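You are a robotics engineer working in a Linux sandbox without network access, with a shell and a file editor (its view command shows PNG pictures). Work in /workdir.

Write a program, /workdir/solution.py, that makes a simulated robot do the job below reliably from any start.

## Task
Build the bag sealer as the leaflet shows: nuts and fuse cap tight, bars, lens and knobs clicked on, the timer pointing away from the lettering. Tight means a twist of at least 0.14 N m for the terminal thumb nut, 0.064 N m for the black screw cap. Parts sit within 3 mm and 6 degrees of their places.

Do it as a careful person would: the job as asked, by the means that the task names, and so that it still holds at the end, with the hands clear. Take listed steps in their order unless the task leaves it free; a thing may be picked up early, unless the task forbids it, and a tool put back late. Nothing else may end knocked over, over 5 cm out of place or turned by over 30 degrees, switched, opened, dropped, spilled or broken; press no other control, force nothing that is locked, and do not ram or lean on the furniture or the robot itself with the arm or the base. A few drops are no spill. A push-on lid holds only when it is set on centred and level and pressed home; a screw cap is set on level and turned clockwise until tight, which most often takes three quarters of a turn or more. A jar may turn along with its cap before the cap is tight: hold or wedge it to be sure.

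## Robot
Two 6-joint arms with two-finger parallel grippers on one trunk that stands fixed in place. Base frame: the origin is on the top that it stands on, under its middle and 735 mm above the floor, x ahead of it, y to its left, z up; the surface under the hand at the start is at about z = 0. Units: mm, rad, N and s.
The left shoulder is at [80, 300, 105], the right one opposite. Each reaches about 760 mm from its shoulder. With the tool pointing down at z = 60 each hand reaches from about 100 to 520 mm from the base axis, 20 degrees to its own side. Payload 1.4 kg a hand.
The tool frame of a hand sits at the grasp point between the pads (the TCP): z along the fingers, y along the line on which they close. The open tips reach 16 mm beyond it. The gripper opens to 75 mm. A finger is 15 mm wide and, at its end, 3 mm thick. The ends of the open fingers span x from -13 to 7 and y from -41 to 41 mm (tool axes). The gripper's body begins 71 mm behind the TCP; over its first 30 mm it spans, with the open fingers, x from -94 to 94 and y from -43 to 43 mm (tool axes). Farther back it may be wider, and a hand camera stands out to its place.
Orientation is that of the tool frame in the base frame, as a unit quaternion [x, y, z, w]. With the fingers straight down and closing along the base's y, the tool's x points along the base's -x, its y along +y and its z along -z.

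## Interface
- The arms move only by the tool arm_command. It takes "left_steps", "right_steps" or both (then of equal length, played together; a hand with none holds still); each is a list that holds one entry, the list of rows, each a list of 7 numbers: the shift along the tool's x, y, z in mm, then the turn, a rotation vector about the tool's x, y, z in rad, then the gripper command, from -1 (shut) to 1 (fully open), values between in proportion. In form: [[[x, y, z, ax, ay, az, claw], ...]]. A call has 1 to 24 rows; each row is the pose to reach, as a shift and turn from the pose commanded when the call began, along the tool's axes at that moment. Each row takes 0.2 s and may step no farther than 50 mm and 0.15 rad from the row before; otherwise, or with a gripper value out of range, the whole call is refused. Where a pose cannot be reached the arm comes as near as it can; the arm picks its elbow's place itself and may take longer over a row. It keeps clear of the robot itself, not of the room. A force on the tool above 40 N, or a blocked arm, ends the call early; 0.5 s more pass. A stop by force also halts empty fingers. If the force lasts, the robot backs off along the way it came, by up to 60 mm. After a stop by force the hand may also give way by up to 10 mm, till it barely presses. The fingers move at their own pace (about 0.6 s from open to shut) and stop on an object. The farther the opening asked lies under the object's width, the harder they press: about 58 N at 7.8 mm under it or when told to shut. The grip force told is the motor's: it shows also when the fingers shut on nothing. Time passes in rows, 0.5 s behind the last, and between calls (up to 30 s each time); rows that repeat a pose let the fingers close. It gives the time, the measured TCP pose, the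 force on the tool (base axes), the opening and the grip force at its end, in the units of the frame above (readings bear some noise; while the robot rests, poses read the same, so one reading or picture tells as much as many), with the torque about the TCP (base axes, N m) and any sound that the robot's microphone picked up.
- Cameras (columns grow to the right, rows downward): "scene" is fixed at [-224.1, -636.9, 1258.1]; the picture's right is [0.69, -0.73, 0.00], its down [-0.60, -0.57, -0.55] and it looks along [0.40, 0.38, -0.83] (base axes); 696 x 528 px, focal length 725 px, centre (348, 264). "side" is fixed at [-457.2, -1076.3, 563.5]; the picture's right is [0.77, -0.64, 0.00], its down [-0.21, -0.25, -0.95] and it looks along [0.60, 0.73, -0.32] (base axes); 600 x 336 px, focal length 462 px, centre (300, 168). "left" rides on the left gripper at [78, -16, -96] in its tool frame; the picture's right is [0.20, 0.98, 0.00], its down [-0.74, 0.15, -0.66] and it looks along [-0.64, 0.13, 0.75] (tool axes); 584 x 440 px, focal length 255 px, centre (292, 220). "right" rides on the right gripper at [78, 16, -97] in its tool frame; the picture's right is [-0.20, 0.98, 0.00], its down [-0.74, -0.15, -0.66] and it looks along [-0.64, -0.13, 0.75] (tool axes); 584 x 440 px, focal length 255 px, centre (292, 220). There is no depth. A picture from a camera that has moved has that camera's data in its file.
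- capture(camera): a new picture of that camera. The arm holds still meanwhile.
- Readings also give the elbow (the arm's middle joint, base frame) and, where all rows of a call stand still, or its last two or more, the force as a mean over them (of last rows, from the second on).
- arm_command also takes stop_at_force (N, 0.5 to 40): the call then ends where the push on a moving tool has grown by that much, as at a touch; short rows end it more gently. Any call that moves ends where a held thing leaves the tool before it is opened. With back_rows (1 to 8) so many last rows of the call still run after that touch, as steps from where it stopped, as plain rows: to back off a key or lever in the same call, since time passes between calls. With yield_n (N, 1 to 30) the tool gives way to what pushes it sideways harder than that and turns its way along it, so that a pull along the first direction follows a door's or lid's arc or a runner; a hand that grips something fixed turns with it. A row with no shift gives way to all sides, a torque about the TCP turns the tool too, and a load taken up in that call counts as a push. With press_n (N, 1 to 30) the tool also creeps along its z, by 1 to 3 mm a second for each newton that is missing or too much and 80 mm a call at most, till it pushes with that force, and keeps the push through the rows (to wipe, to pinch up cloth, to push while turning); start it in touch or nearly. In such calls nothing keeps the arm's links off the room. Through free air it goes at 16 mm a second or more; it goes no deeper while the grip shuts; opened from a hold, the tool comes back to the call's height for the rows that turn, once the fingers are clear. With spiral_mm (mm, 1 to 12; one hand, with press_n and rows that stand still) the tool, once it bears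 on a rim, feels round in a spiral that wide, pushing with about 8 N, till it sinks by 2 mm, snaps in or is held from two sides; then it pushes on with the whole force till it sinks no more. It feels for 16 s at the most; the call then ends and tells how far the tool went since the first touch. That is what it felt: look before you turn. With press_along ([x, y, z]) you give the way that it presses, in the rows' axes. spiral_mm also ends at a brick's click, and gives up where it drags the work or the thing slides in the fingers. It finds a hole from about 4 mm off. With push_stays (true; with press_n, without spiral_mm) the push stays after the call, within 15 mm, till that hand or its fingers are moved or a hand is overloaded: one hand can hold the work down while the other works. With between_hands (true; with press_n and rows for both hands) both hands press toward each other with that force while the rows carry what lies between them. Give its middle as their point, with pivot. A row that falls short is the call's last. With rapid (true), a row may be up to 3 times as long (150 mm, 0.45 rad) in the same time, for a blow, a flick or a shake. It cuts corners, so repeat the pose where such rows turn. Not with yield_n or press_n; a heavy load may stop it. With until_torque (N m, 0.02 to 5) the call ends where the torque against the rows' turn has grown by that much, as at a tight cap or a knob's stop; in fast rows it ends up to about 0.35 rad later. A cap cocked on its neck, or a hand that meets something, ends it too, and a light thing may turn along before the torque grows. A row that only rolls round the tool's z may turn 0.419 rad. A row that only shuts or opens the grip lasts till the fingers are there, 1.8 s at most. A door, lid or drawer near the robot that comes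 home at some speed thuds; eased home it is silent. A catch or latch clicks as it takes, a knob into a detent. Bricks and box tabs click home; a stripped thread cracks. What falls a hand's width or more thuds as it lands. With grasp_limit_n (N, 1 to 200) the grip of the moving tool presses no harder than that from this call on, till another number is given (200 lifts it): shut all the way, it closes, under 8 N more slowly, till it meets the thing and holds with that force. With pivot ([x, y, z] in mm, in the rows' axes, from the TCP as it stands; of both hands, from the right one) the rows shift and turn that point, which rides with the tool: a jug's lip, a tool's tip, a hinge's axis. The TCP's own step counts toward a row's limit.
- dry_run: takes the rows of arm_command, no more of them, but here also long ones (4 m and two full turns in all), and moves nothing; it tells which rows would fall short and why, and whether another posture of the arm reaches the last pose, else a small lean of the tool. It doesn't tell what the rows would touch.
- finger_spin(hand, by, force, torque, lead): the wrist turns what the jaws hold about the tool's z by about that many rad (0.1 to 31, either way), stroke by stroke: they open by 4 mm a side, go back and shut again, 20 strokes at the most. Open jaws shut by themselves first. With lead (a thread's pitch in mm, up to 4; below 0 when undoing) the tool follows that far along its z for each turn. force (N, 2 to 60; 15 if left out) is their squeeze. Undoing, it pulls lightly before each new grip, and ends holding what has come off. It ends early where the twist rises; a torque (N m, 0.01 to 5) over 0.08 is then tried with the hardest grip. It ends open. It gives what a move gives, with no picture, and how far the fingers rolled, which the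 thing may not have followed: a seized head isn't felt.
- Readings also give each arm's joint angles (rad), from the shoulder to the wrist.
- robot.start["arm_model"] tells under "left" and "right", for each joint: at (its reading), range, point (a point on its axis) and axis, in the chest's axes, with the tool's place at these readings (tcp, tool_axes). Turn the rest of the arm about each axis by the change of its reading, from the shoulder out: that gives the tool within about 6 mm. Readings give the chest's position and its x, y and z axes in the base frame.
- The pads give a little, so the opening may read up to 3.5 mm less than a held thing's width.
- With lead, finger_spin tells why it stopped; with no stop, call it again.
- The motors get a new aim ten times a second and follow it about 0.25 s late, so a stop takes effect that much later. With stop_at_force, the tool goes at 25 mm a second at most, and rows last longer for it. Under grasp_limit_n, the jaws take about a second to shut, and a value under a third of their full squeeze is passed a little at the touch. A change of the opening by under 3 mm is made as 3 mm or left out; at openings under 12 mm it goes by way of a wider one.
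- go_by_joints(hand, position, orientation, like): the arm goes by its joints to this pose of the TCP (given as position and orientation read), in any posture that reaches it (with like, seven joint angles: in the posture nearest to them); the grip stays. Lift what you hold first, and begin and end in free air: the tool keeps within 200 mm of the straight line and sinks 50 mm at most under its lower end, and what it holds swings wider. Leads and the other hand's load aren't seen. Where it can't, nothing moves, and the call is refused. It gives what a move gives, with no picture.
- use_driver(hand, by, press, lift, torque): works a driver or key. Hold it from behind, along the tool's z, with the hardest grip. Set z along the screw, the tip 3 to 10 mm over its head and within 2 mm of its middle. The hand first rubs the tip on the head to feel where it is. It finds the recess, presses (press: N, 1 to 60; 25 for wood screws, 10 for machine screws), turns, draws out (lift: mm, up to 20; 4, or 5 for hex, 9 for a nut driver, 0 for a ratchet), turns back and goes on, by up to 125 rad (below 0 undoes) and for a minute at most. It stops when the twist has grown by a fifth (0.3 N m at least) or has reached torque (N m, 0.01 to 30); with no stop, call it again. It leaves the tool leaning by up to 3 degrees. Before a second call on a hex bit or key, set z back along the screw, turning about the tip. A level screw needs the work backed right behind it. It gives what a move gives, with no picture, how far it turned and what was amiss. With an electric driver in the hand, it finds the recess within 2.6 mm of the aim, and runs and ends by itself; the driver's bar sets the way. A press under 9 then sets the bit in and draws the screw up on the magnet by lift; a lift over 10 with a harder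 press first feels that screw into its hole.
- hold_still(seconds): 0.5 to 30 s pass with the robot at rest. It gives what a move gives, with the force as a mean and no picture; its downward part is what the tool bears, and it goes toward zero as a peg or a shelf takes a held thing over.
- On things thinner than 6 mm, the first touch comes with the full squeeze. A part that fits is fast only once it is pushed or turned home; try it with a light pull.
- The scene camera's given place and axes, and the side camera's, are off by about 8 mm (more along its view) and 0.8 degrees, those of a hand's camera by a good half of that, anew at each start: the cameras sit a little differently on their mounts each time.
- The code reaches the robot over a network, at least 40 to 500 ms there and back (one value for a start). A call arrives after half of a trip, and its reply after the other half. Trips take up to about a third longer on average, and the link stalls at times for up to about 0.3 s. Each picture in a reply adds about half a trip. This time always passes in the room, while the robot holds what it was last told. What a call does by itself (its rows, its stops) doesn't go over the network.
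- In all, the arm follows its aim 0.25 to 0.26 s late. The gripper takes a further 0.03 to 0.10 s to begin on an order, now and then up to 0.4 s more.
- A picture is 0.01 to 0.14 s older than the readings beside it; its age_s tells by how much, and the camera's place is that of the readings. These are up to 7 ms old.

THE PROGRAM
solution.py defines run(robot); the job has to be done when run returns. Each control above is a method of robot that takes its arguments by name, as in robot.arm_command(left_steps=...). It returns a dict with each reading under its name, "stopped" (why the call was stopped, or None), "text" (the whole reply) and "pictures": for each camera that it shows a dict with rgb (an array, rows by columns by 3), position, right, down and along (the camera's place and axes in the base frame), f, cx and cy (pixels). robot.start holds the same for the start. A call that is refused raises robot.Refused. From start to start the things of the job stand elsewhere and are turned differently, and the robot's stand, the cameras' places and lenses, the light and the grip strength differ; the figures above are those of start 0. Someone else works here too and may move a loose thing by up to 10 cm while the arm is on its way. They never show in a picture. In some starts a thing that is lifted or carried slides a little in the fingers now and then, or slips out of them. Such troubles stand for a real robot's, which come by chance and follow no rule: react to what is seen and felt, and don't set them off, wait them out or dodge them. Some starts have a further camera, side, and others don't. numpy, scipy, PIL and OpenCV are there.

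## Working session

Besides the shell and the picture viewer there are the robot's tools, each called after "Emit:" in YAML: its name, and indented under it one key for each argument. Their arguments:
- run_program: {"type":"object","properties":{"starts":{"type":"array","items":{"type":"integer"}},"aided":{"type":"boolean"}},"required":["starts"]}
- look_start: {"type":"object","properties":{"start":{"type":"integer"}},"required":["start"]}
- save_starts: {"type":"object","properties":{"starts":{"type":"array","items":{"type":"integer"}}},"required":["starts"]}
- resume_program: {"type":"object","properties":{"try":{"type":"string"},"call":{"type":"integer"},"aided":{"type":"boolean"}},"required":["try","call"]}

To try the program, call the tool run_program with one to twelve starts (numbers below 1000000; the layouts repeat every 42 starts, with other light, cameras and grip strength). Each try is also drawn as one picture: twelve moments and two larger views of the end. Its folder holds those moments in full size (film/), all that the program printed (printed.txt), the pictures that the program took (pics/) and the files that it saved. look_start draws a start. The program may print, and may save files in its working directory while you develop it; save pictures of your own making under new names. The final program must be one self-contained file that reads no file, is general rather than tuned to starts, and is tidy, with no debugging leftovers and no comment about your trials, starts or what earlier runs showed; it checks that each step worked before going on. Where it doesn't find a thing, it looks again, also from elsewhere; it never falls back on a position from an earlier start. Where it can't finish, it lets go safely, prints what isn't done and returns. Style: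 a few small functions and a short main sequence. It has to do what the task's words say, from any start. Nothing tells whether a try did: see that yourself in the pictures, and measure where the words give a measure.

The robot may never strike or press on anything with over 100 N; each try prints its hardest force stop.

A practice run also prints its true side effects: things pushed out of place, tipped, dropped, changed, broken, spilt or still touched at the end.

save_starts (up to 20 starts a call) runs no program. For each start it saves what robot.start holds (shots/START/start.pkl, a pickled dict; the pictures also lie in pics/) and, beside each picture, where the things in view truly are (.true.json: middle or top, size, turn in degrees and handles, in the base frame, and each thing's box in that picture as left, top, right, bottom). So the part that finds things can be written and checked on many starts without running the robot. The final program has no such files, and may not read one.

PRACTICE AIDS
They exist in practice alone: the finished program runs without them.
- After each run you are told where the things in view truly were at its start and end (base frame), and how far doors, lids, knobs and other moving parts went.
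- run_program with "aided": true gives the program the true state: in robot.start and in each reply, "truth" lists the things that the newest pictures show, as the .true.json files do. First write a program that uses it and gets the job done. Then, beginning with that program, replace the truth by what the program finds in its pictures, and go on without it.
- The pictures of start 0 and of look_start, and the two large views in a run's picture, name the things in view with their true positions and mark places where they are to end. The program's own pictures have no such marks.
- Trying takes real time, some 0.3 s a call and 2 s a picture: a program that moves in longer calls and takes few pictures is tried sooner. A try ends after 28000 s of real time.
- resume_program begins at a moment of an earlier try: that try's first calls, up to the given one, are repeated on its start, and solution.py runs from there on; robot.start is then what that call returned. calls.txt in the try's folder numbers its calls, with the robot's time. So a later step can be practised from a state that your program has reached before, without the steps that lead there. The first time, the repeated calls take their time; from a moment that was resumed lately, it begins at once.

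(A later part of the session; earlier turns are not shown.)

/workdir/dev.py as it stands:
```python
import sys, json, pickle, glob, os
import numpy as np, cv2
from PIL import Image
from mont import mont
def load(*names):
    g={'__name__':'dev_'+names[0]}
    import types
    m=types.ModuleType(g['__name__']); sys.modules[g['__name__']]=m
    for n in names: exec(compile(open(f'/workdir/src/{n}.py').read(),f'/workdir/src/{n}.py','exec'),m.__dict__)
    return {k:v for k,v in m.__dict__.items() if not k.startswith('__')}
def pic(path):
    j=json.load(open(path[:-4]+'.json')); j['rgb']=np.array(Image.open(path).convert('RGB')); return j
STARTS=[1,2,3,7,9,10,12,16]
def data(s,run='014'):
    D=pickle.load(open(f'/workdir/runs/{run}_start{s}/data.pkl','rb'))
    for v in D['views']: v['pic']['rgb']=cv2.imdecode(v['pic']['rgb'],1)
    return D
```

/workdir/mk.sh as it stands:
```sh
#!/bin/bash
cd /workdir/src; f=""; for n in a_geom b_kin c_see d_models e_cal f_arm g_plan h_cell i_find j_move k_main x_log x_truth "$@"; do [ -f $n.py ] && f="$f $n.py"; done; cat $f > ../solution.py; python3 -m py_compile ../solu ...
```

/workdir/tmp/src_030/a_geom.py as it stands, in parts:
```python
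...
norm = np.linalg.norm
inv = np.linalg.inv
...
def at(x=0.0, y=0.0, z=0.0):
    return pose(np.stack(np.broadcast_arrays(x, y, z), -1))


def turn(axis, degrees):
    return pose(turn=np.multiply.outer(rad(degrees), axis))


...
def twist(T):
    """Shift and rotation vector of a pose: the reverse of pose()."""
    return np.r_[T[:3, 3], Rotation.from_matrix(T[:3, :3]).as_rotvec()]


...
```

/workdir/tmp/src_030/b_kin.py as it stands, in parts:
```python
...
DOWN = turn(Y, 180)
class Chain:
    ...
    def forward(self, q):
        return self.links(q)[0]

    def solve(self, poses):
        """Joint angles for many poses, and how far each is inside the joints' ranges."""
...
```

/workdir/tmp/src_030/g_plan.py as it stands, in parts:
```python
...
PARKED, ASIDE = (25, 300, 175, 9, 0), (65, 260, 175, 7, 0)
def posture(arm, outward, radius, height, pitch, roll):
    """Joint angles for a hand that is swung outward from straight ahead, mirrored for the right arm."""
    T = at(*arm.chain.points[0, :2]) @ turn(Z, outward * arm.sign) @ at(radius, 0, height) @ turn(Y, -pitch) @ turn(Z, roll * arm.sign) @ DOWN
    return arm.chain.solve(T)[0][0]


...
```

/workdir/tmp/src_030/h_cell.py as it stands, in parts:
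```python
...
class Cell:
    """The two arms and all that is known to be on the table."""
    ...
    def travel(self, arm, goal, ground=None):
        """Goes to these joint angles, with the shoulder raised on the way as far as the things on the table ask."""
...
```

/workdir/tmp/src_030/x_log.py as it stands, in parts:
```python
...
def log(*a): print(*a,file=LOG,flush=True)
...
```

```bash
cd /workdir; grep -n -B22 -A14 "TROUBLE the nut is not where" runs/030_start26/log.txt | cut -c1-220 | head -70; for s in 25 28; do grep -B3 -A1 "TROUBLE the nut is not where" runs/030_start$s/log.txt | cut -c1-200;  grep "RES nut" runs/030_start$s/log.txt | cut -c1-200; done; cat src/i_find.py
```

```text
149-    locate 0.76 [ 0.9  0.1  0.7 -0.2 -0.1  0.3]
150-    measure 0.39 [ 0.8  0.1 -0.8  0.1  0.3  0.1]
151-  miss [-0.  -2.5  0.4] tilt 0.9 t 311.7
152-    settled 6 0.2 [1.1] extra 
153-    locate 0.76 [-0.4 -0.2 -0.4  0.1  0.  -0. ]
154-    measure 0.36 [ 0.6  0.2 -0.6  0.1  0.2  0.1]
155-  miss [-0.7  0.4  1.2] tilt 1.1 t 323.2
156-    settled 3 0.4 [0.7] extra 
157-    locate 0.76 [ 0.3  0.4  0.1 -0.   0.  -0.1]
158-    measure 0.44 [ 0.8  0.2 -0.8  0.1  0.4  0.1]
159-  miss [ 0.1 -0.3  0.5] tilt 0.5 t 329.2
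160-  lined [-0.2  0.3 17.3] tilt 1.3  F [ 0.5 -0.9  0.1] gap 19.6
161-  entered [-0.3  0.6 10.9] tilt 0.5  F [0.1 3.1 0.5] gap 19.6
162-  slid [1.8 0.2 5.1] tilt 0.3  F [-0.8  0.6  0.4] gap 19.6
163-    locate 0.76 [ 1.5  0.2  0.9 -0.2 -0.1  0.3]
164-    measure 0.45 [ 0.8  0.1 -0.7  0.   0.3  0.1]
165-  looked [0.1 0.4 5. ] tilt 0.6  F [-0.8  0.6  0.4] gap 19.6
166-  TRUE nut (array([0.2, 0.2, 6.6]), 1, np.float64(82.0))
167-  TRUE nut (array([0.2, 0.2, 5.6]), 0, np.float64(82.0))
168-    locate 0.75 [-1.4 -0.4 -0.9  0.2  0.2 -0.1]
169-  inspect 0.17 0.16 [-0.4  0.   6.  -0.  -0.1 -0. ] [-0.3  0.2  5.3  0.3 -0.6 -0.4]
170-  TRUE nut (array([0.2, 0.2, 5.6]), 0, np.float64(82.0))
171:TROUBLE the nut is not where it was let go
172-body 0.65 [264. -26.] -96
173-calibrated 0.6362318290003579
174-tray 0.80 [364. 290.] -87
175-tray 0.87 [ 380. -376.] -90
176-calibrated 0.7313556180456062
177-leaflet 0.76 [526.  36.] [530.2  36.4]
178-    still nut 0.66
179-    still cover 0.75
180-    still bar 0.59
181-    still bar 0.67
182-    still spring 0.74
183-    still fuse 0.50
184-    still timer 0.73
185-    still lens 0.79
    locate 0.77 [-1.1 -0.4 -0.7  0.4 -0.2 -0.1]
  inspect 0.11 0.11 [ 0.6 -0.   6.   0.   0.1 -0. ] [ 0.7 -0.1  4.3  0.3 -0.4  0.2]
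  TRUE nut (array([-0.3,  1.6,  5.6]), 0, np.float64(17.0))
TROUBLE the nut is not where it was let go
body 0.57 [268.  52.] -99
RES nut [308.3 412.   13.1] [-3.7 -0.   0.1] tilt 0/0 True
RES nut [246.2 438.3   7.7] [-3.8  0.3 -1.3] tilt 50/46 False
RES nut [438.9  77.3   7.1] [151.9  14.3 -81.9] tilt 0/0 True
RES nut [445.4 181.6   7.1] [158.4 118.6 -81.9] tilt 0/0 True
RES nut [439.   78.9   7.1] [152.   15.9 -81.9] tilt 0/0 True
RES nut [445.9 183.8   7.1] [158.9 120.8 -81.9] tilt 0/0 True
RES nut [471.1 466.3  17.4] [184.1 403.3 -71.6] tilt 60/0 False
RES nut [ 259.5 -101.    92.6] [-3.5 -2.  -1.4] tilt 1/0 False
    locate 0.79 [-0.7 -0.2 -0.7  0.2  0.1 -0.1]
  inspect 0.06 0.12 [-0.6  0.1  6.1  0.  -0.1  0. ] [ 2.7 -1.8  5.2  0.8  0.6  0.2]
  TRUE nut (array([-0.7,  0.6,  5.6]), 0, np.float64(-140.0))
TROUBLE the nut is not where it was let go
body 0.65 [268. -34.] -105
RES nut [463.9 233.   13.1] [ 7.9 10.   0.1] tilt 0/0 True
RES nut [267.7 385.5  13.1] [4.7 7.5 0.1] tilt 0/0 True
RES nut [414.6  -0.6   7.1] [140.6  28.4 -81.9] tilt 0/0 True
RES nut [420.5 105.5   7.1] [146.5 134.5 -81.9] tilt 0/0 True
RES nut [413.   -1.    7.1] [139.   28.  -81.9] tilt 0/0 True
RES nut [482.  358.2  13.1] [208.  387.2 -75.9] tilt 0/0 True
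RES nut [421.3 105.    7.1] [147.3 134.  -81.9] tilt 0/0 True
RES nut [ 241.6 -182.    92.7] [11.6  5.  -1.3] tilt 1/0 False


# ---------------------------------------------------------------- finding things

# the order of the search, and the height at which each part shows best from above; 0: by its glitter, not its colour
SEEK_AT = {"lever": 30, "insulator": 13, "strip": 13, "cover": 13, "bar": 13, "knob": 30, "pin": 13, "timer": 13,
           "cap": 13, "lens": 13, "nut": 13, "spring": 0, "fuse": 7}
CELL = 2
GRID = np.dstack(np.mgrid[40:680:CELL, -600:640:CELL]).astype(np.float32)


def grown(mask, cells):
    return cv2.dilate(mask.astype(np.uint8), np.ones((2 * cells + 1,) * 2, np.uint8)) > 0


def mosaic(views, heights, things):
    """The table from above: the mean colour in which the views show each cell at its height."""
    points = np.dstack([GRID, heights + 0 * GRID[..., 0]])
    total, weights = np.zeros(points.shape, np.float32), np.zeros(points.shape[:2], np.float32)
    for view in views:
        uv, shown = view.pixels(points)
        hidden = np.zeros(shown[2::4, 2::4].shape, bool)
        hidden[shown[2::4, 2::4]] = view.cast(things, points[2::4, 2::4][shown[2::4, 2::4]])[0] < 0
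        distance = norm(points - view.T[:3, 3], axis=2)
        weight = (shown & (distance < 520) & ~grown(hidden, 1).repeat(4, 0).repeat(4, 1)) * (300 / distance) ** 3
        total += weight[..., None] * view.colours(uv)
        weights += weight
    return np.where(weights[..., None] > 0, total / (weights[..., None] + 1e-9), TABLE).astype(np.float32)


def stencil(shape, T):
    """The colours of a shape from above, round the origin; -1 beside it."""
    reach = (abs(place(T, shape.points)[:, :2]).max(0) / CELL).astype(int) + 5
    cells = np.dstack([*np.mgrid[-reach[0]:reach[0] + 1, -reach[1]:reach[1] + 1] * CELL, np.zeros(2 * reach + 1)])
    solid = shape.cast(place(inv(T), 1e4 * Z), place(inv(T), cells.reshape(-1, 3)))[1]
    return np.where(solid >= 0, shape.colours[solid], -1).reshape(cells.shape[:2])


def matches(shape, turns, evidence, count):
    """The places at which the evidence of each colour best fits the shape from above, each with the turns that suit it."""
    scores = []
    for T in turns:
        colours = stencil(shape, T)
        ring = grown(colours >= 0, 4) & ~grown(colours >= 0, 1)
        masks = [(colour, colours == colour) for colour in set(colours.flat) - {-1} if (colours == colour).sum() > 8]
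        scores.append(np.mean([cv2.filter2D(evidence(colour), -1, mask / mask.sum() - ring / ring.sum()) for colour, mask in masks], 0))
    scores = np.array(scores)
    best = scores.max(0)
    for _ in range(count):
        i, j = np.unravel_index(best.argmax(), best.shape)
        near = scores[:, max(i - 1, 0):i + 2, max(j - 1, 0):j + 2].max((1, 2))
        yield best[i, j], [at(*GRID[i, j]) @ turns[k] for k in np.argsort(-near) if near[k] >= 0.8 * near.max() or k == 0]
        best[norm(GRID - GRID[i, j], axis=2) < 20] = -1


def find_block(cell, thing, colour, length, width, height):
    """Puts a large thing where a rectangle of its colour shows, facing as it did."""
    evidence = likeness(mosaic(cell.views, height, [] if thing is cell.body else [(cell.body.shape, cell.body.T)]), colour)
    block = Shape([box((-length / 2, length / 2), (-width / 2, width / 2), (0, 1), colour)])
    score, (T, *_) = next(matches(block, turn(Z, np.arange(-180, 0, 3)), lambda _: evidence, 1))
    log(thing.name,'%.2f'%score,T[:2,3],'%.0f'%np.degrees(np.arctan2(T[1,0],T[0,0])))
    if score < 0.15:
        raise Trouble(f"the {thing.name} is not to be seen")
    thing.T = T if thing.T is None or T[:3, 0] @ thing.T[:3, 0] > 0 else T @ turn(Z, 180)


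def find_furniture(cell):
    """Finds the body, the trays and the leaflet, and calibrates the arms on them."""
    body, bare = cell.body, not cell.parts[0].done
    find_block(cell, body, TEAL, 350, 110, DECK)
    if bare:
        turn_right_way(cell, body, doubt(12, 3))
    cell.calibrate([body], (25, 6))
    for tray, colour in zip(cell.trays, (BLUE, GREY)):
        find_block(cell, tray, colour, 210, 240, 8)
    cell.calibrate([body, *cell.trays], (12, 4))
    if bare:
        for tray in cell.trays:
            turn_right_way(cell, tray, doubt(0.5, 0.1))
    scenery = cell.scenery(*cell.parts)
    evidence = likeness(mosaic(cell.views, 2, scenery), WHITE) * (GRID[..., 0] > cell.trays[1].T[0, 3] + 60)
    foot = Shape([box((0, 40), (-212, 212), (0, 1), WHITE)])
    T = next(matches(foot, turn(Z, np.arange(-20, 21, 4)), lambda _: evidence, 1))[1][0]
    found = fit(LEAFLET, T, doubt((12, 15, 0.01), (0.01, 0.5, 3)), facing(cell.views, T, scenery, 14), scenery, (0.5, 0.2), 200)
    log('leaflet %.2f'%found.support,T[:2,3],found.T[:2,3])
    cell.obstacles[1:] = [Thing("leaflet", LEAFLET, found.T)]


def turn_right_way(cell, thing, cov):
    views = facing(cell.views, at(0, 0, 110) @ thing.T, [], 6)
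    fits = [fit(thing.shape, thing.T @ turn(Z, half), cov, views, slack=(0.5, 0.2) if cov[0, 0] < 1 else (5, 2), count=1500) for half in (0, 180)]
    log('  way',thing.name,['%.3f'%f.support for f in fits])
    if fits[1].support > fits[0].support:
        thing.T = thing.T @ turn(Z, 180)


def facing(views, T, things, count):
    """The nearest views that show a place."""
    point = T[:3, 3] + 6 * Z
    views = [view for view in views if view.pixels(point)[1] and view.cast(things, point[None])[0][0] > -8]
    return sorted(views, key=lambda view: norm(view.T[:3, 3] - point))[:count]


def sparkle(view):
    """A view that shows how much fine detail there is at each pixel."""
    blue, view = np.log(view.rgb[..., 2:].repeat(3, 2) + 15), copy.copy(view)
    view.rgb = cv2.GaussianBlur(abs(blue - cv2.GaussianBlur(blue, (0, 0), 2)), (0, 0), 2)
    return view


def still_there(cell, part, views):
    """Whether the views show a part about where it was last seen."""
    views = [] if part.T is None else facing(views, part.T @ pose(part.middle), cell.scenery(part), 6)
    found = views and fit(part.shape, part.T, doubt(2, 3, pose(part.middle)), views, cell.scenery(part), (0.4, 0.15), 300)
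    if found: log('    still',part.name,'%.2f'%found.support)
    part.T = found.T if found and found.support > part.sure else None
    return part.T is not None


def clues(cell, views):
    """A function that maps how well a colour shows at a height over the furniture; at height 0, how much glitter there is."""
    level, body = cell.level(np.dstack([GRID, GRID[..., 0]])), [(thing.shape, thing.T) for thing in (cell.body, cell.obstacles[-1])]
    backdrops = {WOOD: 1, TEAL: level > 6, BLACK: (GRID[..., 0] < 128) & (abs(abs(GRID[..., 1]) - 300) < 112),
                 **{colour: Ground([tray]).heights(GRID, 12) > 0 for colour, tray in zip((BLUE, GREY), cell.trays)}}
    layer = functools.cache(lambda height: mosaic(views, np.maximum(level - 6, 0) + height, body))

    @functools.cache
    def evidence(height, colour):
        if not height:
            detail = mosaic([sparkle(view) for view in views], np.maximum(level - 6, 0) + 20, body)[..., 0]
            return np.minimum(detail / 0.15, 1) * (detail < 1)
        plain = [where * likeness(layer(height), tone) for tone, where in backdrops.items()]
        return (1 - np.max(plain, 0)) * likeness(layer(height), colour)

    return evidence


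def guesses(cell, part, evidence):
    """Three rounds of rough poses for a part, a few for each spot: on free ground, among the other things, and at its seat."""
    ground, level, height = cell.ground(), cell.level(np.dstack([GRID, GRID[..., 0]])), SEEK_AT[part.name]
    free = Ground([cell.body]).heights(GRID, 4) <= np.maximum(level + 1, DECK - 5)
    free = free & (cell.ground(cell.body, cell.rest, *cell.trays).heights(GRID, 4) == 0)
    if height < 10:
        free = free * np.where(ground.heights(GRID, 12) > level + 2, 0.35, 1)
    twins = Ground([thing for thing in cell.things() if thing.name == part.name]).heights(GRID, 4) > 0
    spots = lambda mask: matches(part.outline, lying(part), lambda colour: np.float32(evidence(height, colour) * mask), 9)
    perch = 0 if part.handled else part.perches[0]
    laid = lambda T: at(0, 0, perch - cell.hover(part, T)) @ T
    yield ([laid(T) for T in poses[:26]] for _, poses in spots(free))
    yield ([U for T in poses[:13] for U in (laid(T), ground.drop(part, T))] for _, poses in spots(~twins))
    yield [[part.goal @ at(0, 0, z) for z in (0, part.stop, part.depth)]] if part.base.T is not None else []


def search(cell, part, views, evidence):
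    """Gives a part the best pose that the first fruitful round of guesses leads to."""
    best = -np.inf
    for rounds in guesses(cell, part, evidence):
        for poses in rounds:
            found = best_pose(cell, part, poses, views)
            merit = found.support - 0.1 * sum(norm(spot - place(found.T, part.middle)) < 15 for spot in part.missed)
            log('   ',part.name,'%.2f'%merit,len(poses),'%.2f'%found.support,place(found.T,part.middle),'%.0f'%angle(found.T[:3,2],Z))
            if found.support > part.sure and merit > best:
                best, part.T = merit, found.T
            if best > part.sure + 0.15:
                return
        if best > part.sure:
            return


def seek(cell, wanted, views):
    """Finds these parts in the views. Those that don't show are left without a pose."""
    evidence = clues(cell, views)
    for part in sorted([part for part in wanted if not still_there(cell, part, views)], key=lambda part: list(SEEK_AT).index(part.name)):
        search(cell, part, views, evidence)
        if part.name == "lever" and cell.rest.T is None:
            cell.rest.T = part.T
    for part in wanted:
        if part.T is not None:
            settle_down(cell, part, facing(views, part.T @ pose(part.middle), cell.scenery(part), 6) or views[:1])


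def lying(part):
    """The ways in which a part may lie, about the spot that shows best."""
    tilts = {"nut": (0, 35, 90, 180), "lever": (0, 90, -90, 180), "fuse": (90,)}.get(part.name, part.rests)
    if (part.rolls or part.name == "pin") and not part.handled:
        tilts = tilts[:1]
    spot, step = {"pin": (9 * Z, 15), "bar": (21 * Z, 6)}.get(part.name, (part.middle, 30 if part.round else 6))
    yaws = lambda tilt: range(0, 360 if tilt % 180 or part.name == "lever" else 1 if part.round else 180, step)
    return [turn(Z, yaw) @ turn(X, tilt) @ pose(-spot) for tilt in tilts for yaw in yaws(tilt)]


def best_pose(cell, part, poses, views):
    """Of some rough poses, the one that the pictures bear out best."""
    scenery, middle = cell.scenery(part), pose(part.middle)
    views = facing(views, poses[0] @ middle, scenery, 6)
    if not views:
        return Fit(None, 0.0, T=poses[0])
    cov = doubt((2.5, 2.5, 2) if part.round else (8, 2.5, 2.5), (10, 10, 0.01) if part.round else (4, 1.5, 4), middle)

    def judged(T, cov, views, count):
        found = fit(part.shape, T, cov, views, scenery, (0.4, 0.15), count)
        found.support -= 0.03 * (max(-5 - cell.hover(part, found.T), 0) + (abs(angle(found.T[:3, 2], Z) - part.rests[0]) > 20))
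        return found

    fits = sorted((judged(T, cov, views[:4], 80 if part.round else 200) for T in poses), key=lambda found: -found.support)
    return max((judged(found.T, cov / 2, views, 300) for found in fits[:3]), key=lambda found: found.support)


def settle_down(cell, part, views):
    """Tells which way a part points, and lays it exactly on what is under it unless it leans."""
    turn_round(part, views)
    T, centre = laid_flat(cell, part, part.T), place(part.T, part.middle)
    free, flat = (fit(part.shape, U, doubt(*size, inv(U) @ pose(centre)), views, cell.scenery(part), (1.0, 0.3), 300)
                  for U, size in ((part.T, (1, 1)), (T, ((2, 2, 0.01), (0.01, 0.01, 1)))))
    lean, shift = angle(T[2, :3], part.T[2, :3]), norm(place(T, part.middle) - centre)
    part.steady = shift < 6 and lean < 22 and flat.support > free.support - (0.2 if lean < 3 else 0.07 if part.name != "pin" else 0.02)
    log('      down',part.name,part.steady,'%.1f %.1f  %.2f %.2f'%(angle(T[2, :3], part.T[2, :3]),norm(T[:3, 3] - part.T[:3, 3]),free.support,flat.support))
    part.T = pointed(part, flat.T if part.steady else free.T, views)


def laid_flat(cell, part, T):
    """The nearest pose in which a part rests on what is under it."""
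    side, centre = unit(T[2, :3] * [part.round, 1, 0] + 1e-6 * Y), place(T, part.middle)
    up = T[:3, :3] @ max((np.sin(tilt) * side + np.cos(tilt) * Z for tilt in rad(part.rests)), key=lambda up: up @ T[2, :3])
    T = pose(centre, unit(np.cross(up, Z)) * rad(angle(up, Z))) @ pose(-centre) @ T
    return at(0, 0, min(np.subtract(part.perches, cell.hover(part, T)), key=abs)) @ T


def landed(cell, part, T):
    """Where a part comes to rest that is let go aslant: it tips over its lowest edge."""
    flat, heights = laid_flat(cell, part, T), place(T, part.points)[:, 2]
    edge = part.points[heights < heights.min() + 0.5].mean(0)
    return laid_flat(cell, part, pose(place(T, edge) - place(flat, edge)) @ flat)


def shade(views, T, points, normal):
    """The mean log brightness of some points of a face, over the views that it faces."""
    points, normal = place(T, points), T[:3, :3] @ normal
    weights = np.array([max(0, unit(view.T[:3, 3] - points[0]) @ normal - 0.25) / norm(view.T[:3, 3] - points[0]) ** 2 for view in views])
    return weights @ [np.log(view.colours(view.pixels(points)[0][None])[..., 0].mean() + 5) for view in views] / (weights.sum() + 1e-7)


def pointed(part, T, views, span=180):
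    """The pose turned so that the timer's pointer lies along the dark line on its top. Other parts have none."""
    if part.name != "timer":
        return T
    turns, scores = T @ turn(Z, np.arange(-span, span)), np.zeros(2 * span)
    points = place(turns, [(x, y, 18) for x in np.arange(-4, 4.1, 0.25) for y in np.arange(3, 11.1)])
    for view in views:
        light = np.log(view.colours(view.pixels(points)[0])[..., 0] + 5).reshape(-1, 33, 9)
        line = np.clip(np.minimum(light[:, :-16], light[:, 16:]) - light[:, 8:-8], 0, None) ** 0.5
        scores += line.mean(2).max(1) * max(0, unit(view.T[:3, 3] - T[:3, 3]) @ T[:3, 2] - 0.2)
    return turns[sum(np.roll(scores, k) for k in range(-3, 4)).argmax()]


def turn_round(part, views):
    """Turns the pose of a part with a bore end over end if the dark middle shows at the other end. True if it does so."""
    if part.name not in RIMS:
        return False
    ring = RIMS[part.name] * turn(Z, np.arange(0, 360, 30))[:, :3, 0]
    poses = part.T, part.T @ pose(2 * part.middle) @ turn(X, 180)
    rims, middles = (np.array([shade(views, T, size * ring, -Z) for T in poses]) for size in (1, 0.35))
    dark = (rims - middles - 0.15) * (rims > 0)
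    log('      bore',part.name,dark*100)
    part.T = poses[int(dark[1] > dark[0] + 0.05)]
    return part.T is poses[1]
```

```bash
cd /workdir; cat sn.py; ls runs/030_start2[568]/*r_nut*; grep -h "inspect" runs/030_start*/log.txt | awk '{print $2,$3}' | tr '\n' ';'
```

```text
import sys; sys.path.insert(0,'/workdir')
from dev import *
globals().update(load('a_geom','c_see','d_models','x_dev'))
def show(f,w=110,scale=2,plain=False):
    d=pickle.load(open(f,'rb')); rgb=cv2.imdecode(d['rgb'],1)[...,::-1]
    v=View(dict(rgb=rgb,f=254.9,cx=292,cy=220),np.ones(3),d['T'],[(fingers(d['gap'],.7),inv(d['mount']))]); v.rgb=rgb.astype(np.float32)
    items=[(SHAPES.get(n) or body_shape(),T) for n,T in d['items']]
    sh,T=items[0]; c=place(T,(sh.points.min(0)+sh.points.max(0))/2)
    im=draw(v,[] if plain else items,scale,around(v,c,w),others=items); cv2.putText(im,f.split('/')[-2][-4:]+' '+f.split('/')[-1][:-4],(2,12),0,.45,(255,255,0)); return im
if __name__=='__main__':
    import argparse
    a=argparse.ArgumentParser(); a.add_argument('f',nargs='+'); a.add_argument('-c',type=int,default=4); a.add_argument('-w',type=int,default=100); a.add_argument('-s',type=int,default=2); a.add_argument('-p',action='store_true')
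    a=a.parse_args(); mont([show(f,a.w,a.s,a.p) for f in a.f],a.c)
runs/030_start25/s032_r_nut.pkl
runs/030_start25/s033_r_nut.pkl
runs/030_start25/s045_r_nut.pkl
runs/030_start25/s046_r_nut.pkl
runs/030_start26/s031_r_nut.pkl
runs/030_start26/s032_r_nut.pkl
runs/030_start28/s029_r_nut.pkl
runs/030_start28/s030_r_nut.pkl
runs/030_start28/s042_r_nut.pkl
runs/030_start28/s043_r_nut.pkl
0.75 0.75;0.55 0.54;0.57 0.57;0.63 0.65;0.63 0.63;0.58 0.58;0.67 0.73;0.75 0.75;0.63 0.65;0.68 0.73;0.61 0.60;0.69 0.70;0.64 0.74;0.70 0.74;0.64 0.64;0.44 0.42;0.49 0.47;0.61 0.62;0.56 0.57;0.60 0.61;0.60 0.64;0.67 0.66;0.59 0.59;0.74 0.73;0.54 0.55;0.41 0.42;0.75 0.74;0.68 0.67;0.53 0.53;0.57 0.58;0.63 0.65;0.60 0.55;0.64 0.64;0.71 0.69;0.75 0.75;0.64 0.64;0.49 0.48;0.61 0.61;0.60 0.60;0.66 0.66;0.70 0.68;0.73 0.73;0.53 0.58;0.67 0.70;0.68 0.69;0.63 0.63;0.66 0.73;0.73 0.74;0.74 0.74;0.51 0.51;0.58 0.58;0.57 0.57;0.55 0.57;0.68 0.68;0.71 0.69;0.71 0.71;0.50 0.52;0.58 0.68;0.60 0.66;0.55 0.58;0.56 0.58;0.67 0.68;0.71 0.72;0.73 0.73;0.59 0.58;0.55 0.54;0.60 0.62;0.58 0.57;0.63 0.63;0.69 0.69;0.74 0.75;0.57 0.60;0.56 0.68;0.62 0.63;0.66 0.66;0.73 0.73;0.76 0.77;0.62 0.62;0.48 0.48;0.56 0.56;0.62 0.61;0.62 0.63;0.68 0.73;0.68 0.69;0.61 0.59;0.60 0.66;0.56 0.55;0.64 0.66;0.65 0.73;0.71 0.75;0.64 0.64;0.43 0.43;0.53 0.51;0.64 0.65;0.11 0.11;0.67 0.68;0.66 0.65;0.74 0.73;0.57 0.59;0.65 0.65;0.58 0.58;0.45 0.50;0.72 0.73;0.61 0.61;0.56 0.56;0.17 0.16;0.65 0.64;0.74 0.74;0.64 0.64;0.61 0.61;0.66 0.66;0.59 0.60;0.57 0.59;0.74 0.75;0.74 0.74;0.61 0.58;0.73 0.73;0.58 0.58;0.65 0.65;0.46 0.47;0.50 0.50;0.64 0.65;0.06 0.12;0.65 0.65;0.72 0.73;0.75 0.75;0.57 0.54;0.76 0.76;0.68 0.66;0.48 0.46;0.55 0.54;0.46 0.47;0.65 0.75;0.60 0.60;0.41 0.41;0.55 0.56;0.59 0.58;0.62 0.61;0.65 0.66;0.59 0.62;0.72 0.74;0.59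 0.57;0.58 0.63;0.63 0.65;0.47 0.47;0.65 0.74;0.71 0.73;
```

```bash
cd /workdir; python3 sn.py runs/030_start25/s045_r_nut.pkl runs/030_start26/s031_r_nut.pkl runs/030_start28/s042_r_nut.pkl runs/030_start25/s033_r_nut.pkl -w 50 -s 3 -p; cp tmp/m.png tmp/m1.png;  python3 sn.py runs/030_start25/s045_r_nut.pkl runs/030_start26/s031_r_nut.pkl runs/030_start28/s042_r_nut.pkl runs/030_start25/s033_r_nut.pkl -w 50 -s 3; python3 -c "
import cv2,numpy as np
cv2.imwrite('tmp/m.png',np.vstack([cv2.imread('tmp/m1.png'),cv2.imread('tmp/m.png')]))"
```

```text
(no output)
```

View /workdir/tmp/m.png

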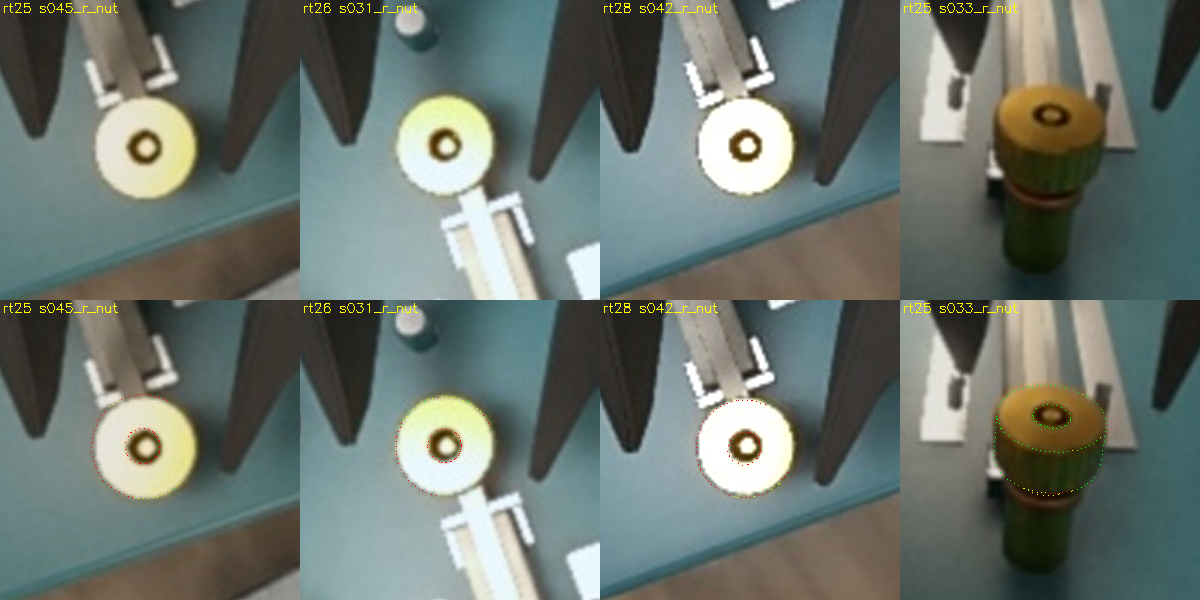

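```bash
cd /workdir; awk '/TROUBLE the nut is not where/{f=1} f' runs/030_start25/log.txt | grep -E "^    nut|^plan|TROUBLE" | head -24 | cut -c1-160; echo; awk '/^== pin/{f=1} f' runs/030_start20/log.txt | grep -E "^plan|dry" | head -14 | cut -c1-200; echo;  awk '/^== cap/{f=1} f' runs/030_start25/log.txt | grep -E "^plan|dry True" | head -12 | cut -c1-200;  grep -h "dry True" runs/030_start*/log.txt | sed -e 's/[0-9]\+/N/g' | cut -c1-130 | sort | uniq -c | sort -rn | head
```

```text
TROUBLE the nut is not where it was let go
    nut 0.48 7 0.48 [439.3  76.2   8.1] 22
    nut 0.46 10 0.46 [442.1 180.8   9. ] 121
    nut 0.42 13 0.42 [ 337.6 -371.1    8.8] 77
    nut 0.39 7 0.39 [443.8 153.1   7.9] 12
    nut 0.37 8 0.37 [434.5  13.6   7.7] 16
    nut 0.27 7 0.27 [438.3 129.3  16.2] 106
    nut 0.37 4 0.37 [438.8  95.5  10.3] 18
    nut 0.34 4 0.34 [434.5  57.9  15.5] 90
    nut 0.35 5 0.35 [436.2  36.    8.4] 16
plan nut left take inf on inf direct inf spots 0 contact [ 0  0 10] tilt -180.0 inset 7
TROUBLE no hand can get the nut to its place
    nut 0.45 11 0.55 [440.1  77.4   6.3] 14
    nut 0.54 10 0.54 [446.3 180.    7.1] 14
    nut 0.33 20 0.33 [432.   14.3  15.5] 80
    nut 0.31 9 0.31 [438.  146.9  15.9] 104
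    nut 0.33 7 0.33 [440.7 120.3   9.4] 16
    nut 0.38 21 0.38 [436.6  46.6   7.4] 14
    nut 0.32 16 0.32 [434.6 100.9  17.3] 104
    nut 0.19 7 0.19 [ 298.2 -597.2    8.3] 92
    nut 0.15 22 0.15 [ 323.2 -598.4    5.7] 2
plan nut left take inf on inf direct inf spots 0 contact [ 0  0 10] tilt -180.0 inset 7
TROUBLE no hand can get the nut to its place
    nut 0.28 9 0.38 [439.7 183.2  15.3] 83

plan pin right take 3.3 on 8.1 direct 34.9 spots 148 contact [  0   0 -12] tilt -97.5 inset 11
    dry False every row is in reach
    dry False every row is in reach
plan pin left take 0.6 on 1.8 direct 2.4 spots 0 contact [ 0  0 11] tilt -82.5 inset 11
    dry False every row is in reach
    dry True left hand would fall short: row 6, 7, 8, 9 (row 6: joint 6 at its end (1 is at the shoulder); short by 33.0 mm
plan pin left take 0.8 on 1.8 direct 2.6 spots 0 contact [ 0  0 11] tilt -75.0 inset 11
    dry False every row is in reach
    dry True left hand would fall short: row 6, 7, 8, 9 (row 6: joint 6 at its end (1 is at the shoulder); short by 32.0 mm
plan pin left take 1.1 on 2.0 direct 3.1 spots 0 contact [ 0  0 11] tilt -67.5 inset 11
    dry False every row is in reach
    dry True left hand would fall short: row 6, 7, 8, 9 (row 6: joint 6 at its end (1 is at the shoulder); short by 33.0 mm
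plan pin left take 0.6 on 3.0 direct 3.6 spots 0 contact [ 0  0 11] tilt -82.5 inset 11
    dry False every row is in reach

plan cap right take 2.7 on 5.0 direct 7.6 spots 173 contact [ 0  0 20] tilt 60.0 inset 11
plan cap right take 2.2 on 11.0 direct 23.1 spots 173 contact [ 0  0 20] tilt 90.0 inset 7
    dry True right hand would fall short: row 3, 4, 5, 6, 7, 8, 9 (row 3: the arm would meet the robot's body; short by 11.
plan cap right take 2.1 on 11.1 direct 23.1 spots 173 contact [ 0  0 20] tilt 97.5 inset 7
    dry True right hand would fall short: row 3, 4, 5, 6, 7, 8, 9 (row 3: the arm would meet the robot's body; short by 10.
plan cap right take 2.4 on 11.3 direct 23.1 spots 173 contact [ 0  0 20] tilt 82.5 inset 11
    dry True right hand would fall short: row 3, 4, 5, 6, 7, 8, 9 (row 3: the arm would meet the robot's body; short by 12.
plan cap right take 1.1 on 13.9 direct 23.1 spots 173 contact [ 0  0 20] tilt -82.5 inset 11
    dry True right hand would fall short: row 3, 4, 5, 6, 7, 8, 9 (row 3: the arm would meet the robot's body; short by 11.
plan cap right take 4.6 on 11.4 direct 23.1 spots 173 contact [ 0  0 20] tilt 75.0 inset 11
    dry True right hand would fall short: row 3, 4, 5, 6, 7, 8, 9 (row 3: the arm would meet the robot's body; short by 14.
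plan cap right take 4.8 on 11.3 direct 23.1 spots 173 contact [ 0  0 20] tilt 90.0 inset 11
     48     dry True right hand would fall short: row N, N, N (row N: joint N at its end (N is at the shoulder); short by N.N mm a
     48     dry True left hand would fall short: row N, N, N (row N: joint N at its end (N is at the shoulder); short by N.N mm an
     25     dry True right hand would fall short: row N, N, N, N, N (row N: joint N at its end (N is at the shoulder); short by N.
     24     dry True left hand would fall short: row N, N, N, N (row N: joint N at its end (N is at the shoulder); short by N.N mm
      9     dry True right hand would fall short: row N (row N: joint N at its end (N is at the shoulder); short by N.N mm and N.N
      8     dry True right hand would fall short: row N, N, N (row N: joint N at its end (N is at the shoulder); short by N.N mm an
      8     dry True left hand would fall short: row N, N, N (row N: joint N at its end (N is at the shoulder); short by N.N mm and
      7     dry True right hand would fall short: row N, N, N, N, N, N, N (row N: the arm would meet the robot's body; short by N.
      3     dry True right hand would fall short: row N, N, N (row N: joint N, N at its end (N is at the shoulder); short by N.N m
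      3     dry True right hand would fall short: row N, N, N (row N: joint N at its end (N is at the shoulder); short by N.N mm 
```

```bash
cd /workdir; cat src/b_kin.py src/e_cal.py; for s in 13 20 24 25 27 28 29; do echo "#$s"; grep -h "dry True" runs/030_start$s/log.txt | sed -e 's/ hand would fall short//; s/ (1 is at the shoulder)//; s/;.*//; s/    dry True//' | sort | uniq -c | sort -rn | head -4; done; grep -h dry_run runs/030_start20/calls.txt | tail -3 | cut -c1-300
```

```text
# ---------------------------------------------------------------- kinematics

JOINTS = [0, 1, 3, 4, 5, 6]
DOWN = turn(Y, 180)


class Chain:
    """One arm: a swivel, three parallel joints and a wrist of two crossing axes."""

    def __init__(self, model, chest):
        self.zero = np.array(model["at"])[JOINTS]
        self.limits = np.array(model["range"])[JOINTS]
        self.axes = unit(np.array(model["axis"])[JOINTS])
        self.points = np.array(model["point"])[JOINTS] + chest
        self.tool = pose(np.add(model["tcp"], chest), Rotation.from_matrix(np.transpose(model["tool_axes"])).as_rotvec())
        square = np.r_[0, self.zero[1:4], np.pi / 2, 0]
        self.tool, self.axes, self.points = self.links(square)
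        self.zero = square
        along = np.linalg.lstsq(np.c_[self.axes[4], -self.axes[5]], self.points[5] - self.points[4], rcond=None)[0]
        self.wrist = self.points[4] + along[0] * self.axes[4]

    def links(self, q):
        """The tool's pose, and each joint's axis and a point on it."""
        T, axes, points = np.broadcast_to(np.eye(4), q.shape[:-1] + (4, 4)), [], []
        for axis, point, change in zip(self.axes, self.points, (q - self.zero).T):
            axes.append(T[..., :3, :3] @ axis)
            points.append(T[..., :3, :3] @ point + T[..., :3, 3])
            T = T @ pose(point, np.multiply.outer(change, axis)) @ pose(-point)
        return T @ self.tool, np.stack(axes, -2), np.stack(points, -2)

    def jacobian(self, q):
        """Twist of the tool, in its own axes, for each joint."""
        T, axes, points = self.links(q)
        R = T[..., :3, :3]
        return np.concatenate([np.cross(axes, T[..., None, :3, 3] - points) @ R, axes @ R], -1).swapaxes(-1, -2)

    def forward(self, q):
        return self.links(q)[0]

    def solve(self, poses):
        """Joint angles for many poses, and how far each is inside the joints' ranges."""
        M = np.reshape(poses, (-1, 4, 4)) @ inv(self.tool)
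        wrist = M[:, :3, :3] @ self.wrist + M[:, :3, 3]
        out = wrist - self.points[0]
        swivel = np.arctan2(out[:, 1], out[:, 0])
        R = (pose(turn=np.outer(-swivel, Z)) @ M)[:, :3, :3]
        basis = Rotation.from_matrix(np.c_[self.axes[4], self.axes[1], np.cross(self.axes[4], self.axes[1])])
        pitch, lean, roll = (basis.inv() * Rotation.from_matrix(R) * basis).as_euler("YXZ").T
        flat = lambda v: v[..., 0] - 1j * v[..., 2]
        shoulder, elbow, hand = flat(self.points[1:4] - self.points[0])
        reach = np.hypot(out[:, 0], out[:, 1]) - 1j * out[:, 2] - shoulder
        reach -= (flat(self.wrist - self.points[0]) - hand) * np.exp(1j * pitch)
        upper, fore = elbow - shoulder, hand - elbow
        cosine = (abs(reach) ** 2 - abs(upper) ** 2 - abs(fore) ** 2) / (2 * abs(upper * fore))
        bend = np.arccos(np.clip(cosine, -1, 1)) - np.angle(fore / upper)
        lift = np.angle(reach / (upper + fore * np.exp(1j * bend)))
        roll *= np.sign(basis.apply(Z) @ self.axes[5])
        q = self.zero + np.c_[swivel * self.axes[0, 2], lift, bend, pitch - lift - bend, lean, roll]
        room = np.minimum(q - self.limits[:, 0], self.limits[:, 1] - q).min(1)
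        return q, np.minimum(room, 3 * (1 - abs(cosine)))


# ---------------------------------------------------------------- calibration of the arms on the things that stand still

FLAW_MEAN = np.r_[np.zeros(6), 0.006, 0.005, 0.014, 0, 0, -1, 0, -0.013, 0, np.zeros(6)]
FLAW_SIZE = np.r_[0.02, 0.01, 0.01, 0.035, 0.03, 0.04, [0.008] * 3, 5, 2.5, 1.2, 0.006, 0.006, 0.004, [0.7] * 3, [0.004] * 3]
PLAY = np.array([3.4, 1.2, 1.0, 1.2, 1.5, 2.3]) / 1000


def flaw_slopes(chain, q):
    """How joint offsets, sag and a displaced base or hand put the tool off its reading."""
    T, axes, points = chain.links(q)
    J = chain.jacobian(q)
    lever = (np.cross(Z, T[..., None, :3, 3] - points) * axes).sum(-1)[..., None, :] / 300
    return np.concatenate([J, (J * lever)[..., 1:4], adjoint(inv(T) @ at(*chain.points[0, :2])), 0 * J + np.eye(6)], -1)
#13
      8  left: row 7, 8, 9 (row 7: joint 6 at its end
      3  right: row 7, 8, 9 (row 7: joint 4 at its end
      2  right: row 7, 8, 9 (row 7: joint 6 at its end
#20
     18  left: row 6, 7, 8, 9 (row 6: joint 6 at its end
     16  left: row 7, 8, 9 (row 7: joint 6 at its end
      8  right: row 7, 8, 9 (row 7: joint 6 at its end
      1  left: row 6, 7, 8, 9 (row 6: joint 4, 6 at its end
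#24
      8  right: row 5, 6, 7, 8, 9 (row 5: joint 6 at its end
      7  right: row 7, 8, 9 (row 7: joint 4 at its end
      6  right: row 7, 8, 9 (row 7: joint 6 at its end
      5  right: row 9 (row 9: joint 6 at its end
#25
     11  right: row 7, 8, 9 (row 7: joint 6 at its end
      8  right: row 3, 4, 5, 6, 7, 8, 9 (row 3: the arm would meet the robot's body
      3  left: row 7, 8, 9 (row 7: joint 6 at its end
      2  right: row 6, 7, 8, 9 (row 6: joint 4 at its end
#27
     15  left: row 7, 8, 9 (row 7: joint 6 at its end
      6  right: row 7, 8, 9 (row 7: joint 6 at its end
      3  right: row 7, 8, 9 (row 7: joint 4, 6 at its end
      1  left: row 7, 8, 9 (row 7: joint 4 at its end
#28
      8  right: row 5, 6, 7, 8, 9 (row 5: joint 6 at its end
      3  right: row 9 (row 9: joint 6 at its end
      3  right: row 7, 8, 9 (row 7: joint 6 at its end
#29
     13  right: row 7, 8, 9 (row 7: joint 6 at its end
      9  right: row 5, 6, 7, 8, 9 (row 5: joint 6 at its end
      3  left: row 7, 8, 9 (row 7: joint 6 at its end
      3  left: row 6, 7, 8, 9 (row 6: joint 6 at its end
1467 3604.3 s dry_run
1468 3604.6 s dry_run
1469 3604.9 s dry_run
```

```bash
cd /workdir; cat > src/e11.py <<'EOF'
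def run(robot):
    cell=Cell(robot); rng=np.random.default_rng(1)
    arm=cell.arms[0]; log(arm.chain.limits*100)
    cell.travel(arm, posture(arm,*PARKED))
    n=0
    while n<60:
        T=at(rng.uniform(230,450),rng.uniform(0,450),rng.uniform(20,100))@turn(Z,rng.uniform(0,360))@turn(Y,rng.uniform(-55,55))@DOWN
        q,room=arm.chain.solve(T)
        if room[0]<0.1 or abs(q[0][5])<1.8: continue
        n+=1; q=q[0]; out=[]
        for rows,unwrap in ((8,0),(23,0),(8,1)):
            P=arm.chain.forward(np.linspace(arm.q,q,rows)[1:]); R=[]
            for U in P:
                t=twist(inv(arm.aim)@U)
                if unwrap and R:
                    alt=t[3:]*(1-2*np.pi/norm(t[3:]))
                    if norm(alt-R[-1][3:6])<norm(t[3:]-R[-1][3:6]): t[3:]=alt
                R.append([*map(float,t),1.0])
            try: text=robot.dry_run(left_steps=[R])['text']
            except robot.Refused as e: text='REF '+str(e)
            out.append(text)
        log(n,q*100,'max turn %.2f'%max(norm(r[3:6]) for r in R),[t[:25] for t in out])
        if n<25 and 'every' not in out[0]: log('    ',out[0][:500])
EOF
./mk.sh e11
```

```text
(no output)
```

Emit:
run_program:
  starts: [20]
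  aided: true

```text
start 20: the program ran to its end; ended at 48 s after 181 calls; force stops 0; side effects: none; picture: runs/031_start20/film.png
truly, at the start (base frame, mm): sealer body middle [263.0, -46.0, 53.0], turned -79.0 degrees; white insulator bar middle [325.0, 302.0, 14.0], turned -82.0 degrees; heating strip middle [378.0, 310.0, 17.0], turned -82.0 degrees; brown non-stick cover middle [430.0, 317.0, 16.0], turned -82.0 degrees; sealer arm middle [443.0, -28.0, 31.0], turned -84.0 degrees; red hinge pin middle [232.0, -408.0, 9.0], turned 7.0 degrees; fuse middle [285.0, -290.0, 22.0], turned -90.0 degrees; terminal thumb nut middle [449.0, 170.0, 7.0], turned 148.0 degrees; terminal thumb nut middle [236.0, 370.0, 13.0], turned -93.0 degrees; clamp bar middle [405.0, -320.0, 21.0], turned -90.0 degrees; clamp bar middle [453.0, -320.0, 21.0], turned -90.0 degrees; black push knob middle [462.0, -445.0, 23.0], turned 140.0 degrees; black screw cap middle [279.0, -437.0, 18.0], turned 126.0 degrees; orange lamp lens middle [336.0, -407.0, 14.0], turned -117.0 degrees; white timer knob middle [321.0, -358.0, 15.0], turned 160.0 degrees; sealer parts tray middle [346.0, 305.0, 9.0], turned -82.0 degrees
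truly, at the end (base frame, mm): sealer body middle [263.0, -46.0, 53.0], turned -79.0 degrees; white insulator bar middle [325.0, 302.0, 14.0], turned -82.0 degrees; heating strip middle [378.0, 310.0, 17.0], turned -82.0 degrees; brown non-stick cover middle [430.0, 317.0, 16.0], turned -82.0 degrees; sealer arm middle [443.0, -28.0, 31.0], turned -84.0 degrees; red hinge pin middle [232.0, -408.0, 9.0], turned 7.0 degrees; fuse middle [285.0, -290.0, 22.0], turned -90.0 degrees; terminal thumb nut middle [449.0, 170.0, 7.0], turned 148.0 degrees; terminal thumb nut middle [236.0, 370.0, 13.0], turned -93.0 degrees; clamp bar middle [405.0, -320.0, 21.0], turned -90.0 degrees; clamp bar middle [453.0, -320.0, 21.0], turned -90.0 degrees; black push knob middle [462.0, -445.0, 23.0], turned 140.0 degrees; black screw cap middle [279.0, -437.0, 18.0], turned 126.0 degrees; orange lamp lens middle [336.0, -407.0, 14.0], turned -117.0 degrees; white timer knob middle [321.0, -358.0, 15.0], turned 160.0 degrees; sealer fittings tray middle [365.0, -355.0, 9.0], turned -90.0 degrees
```

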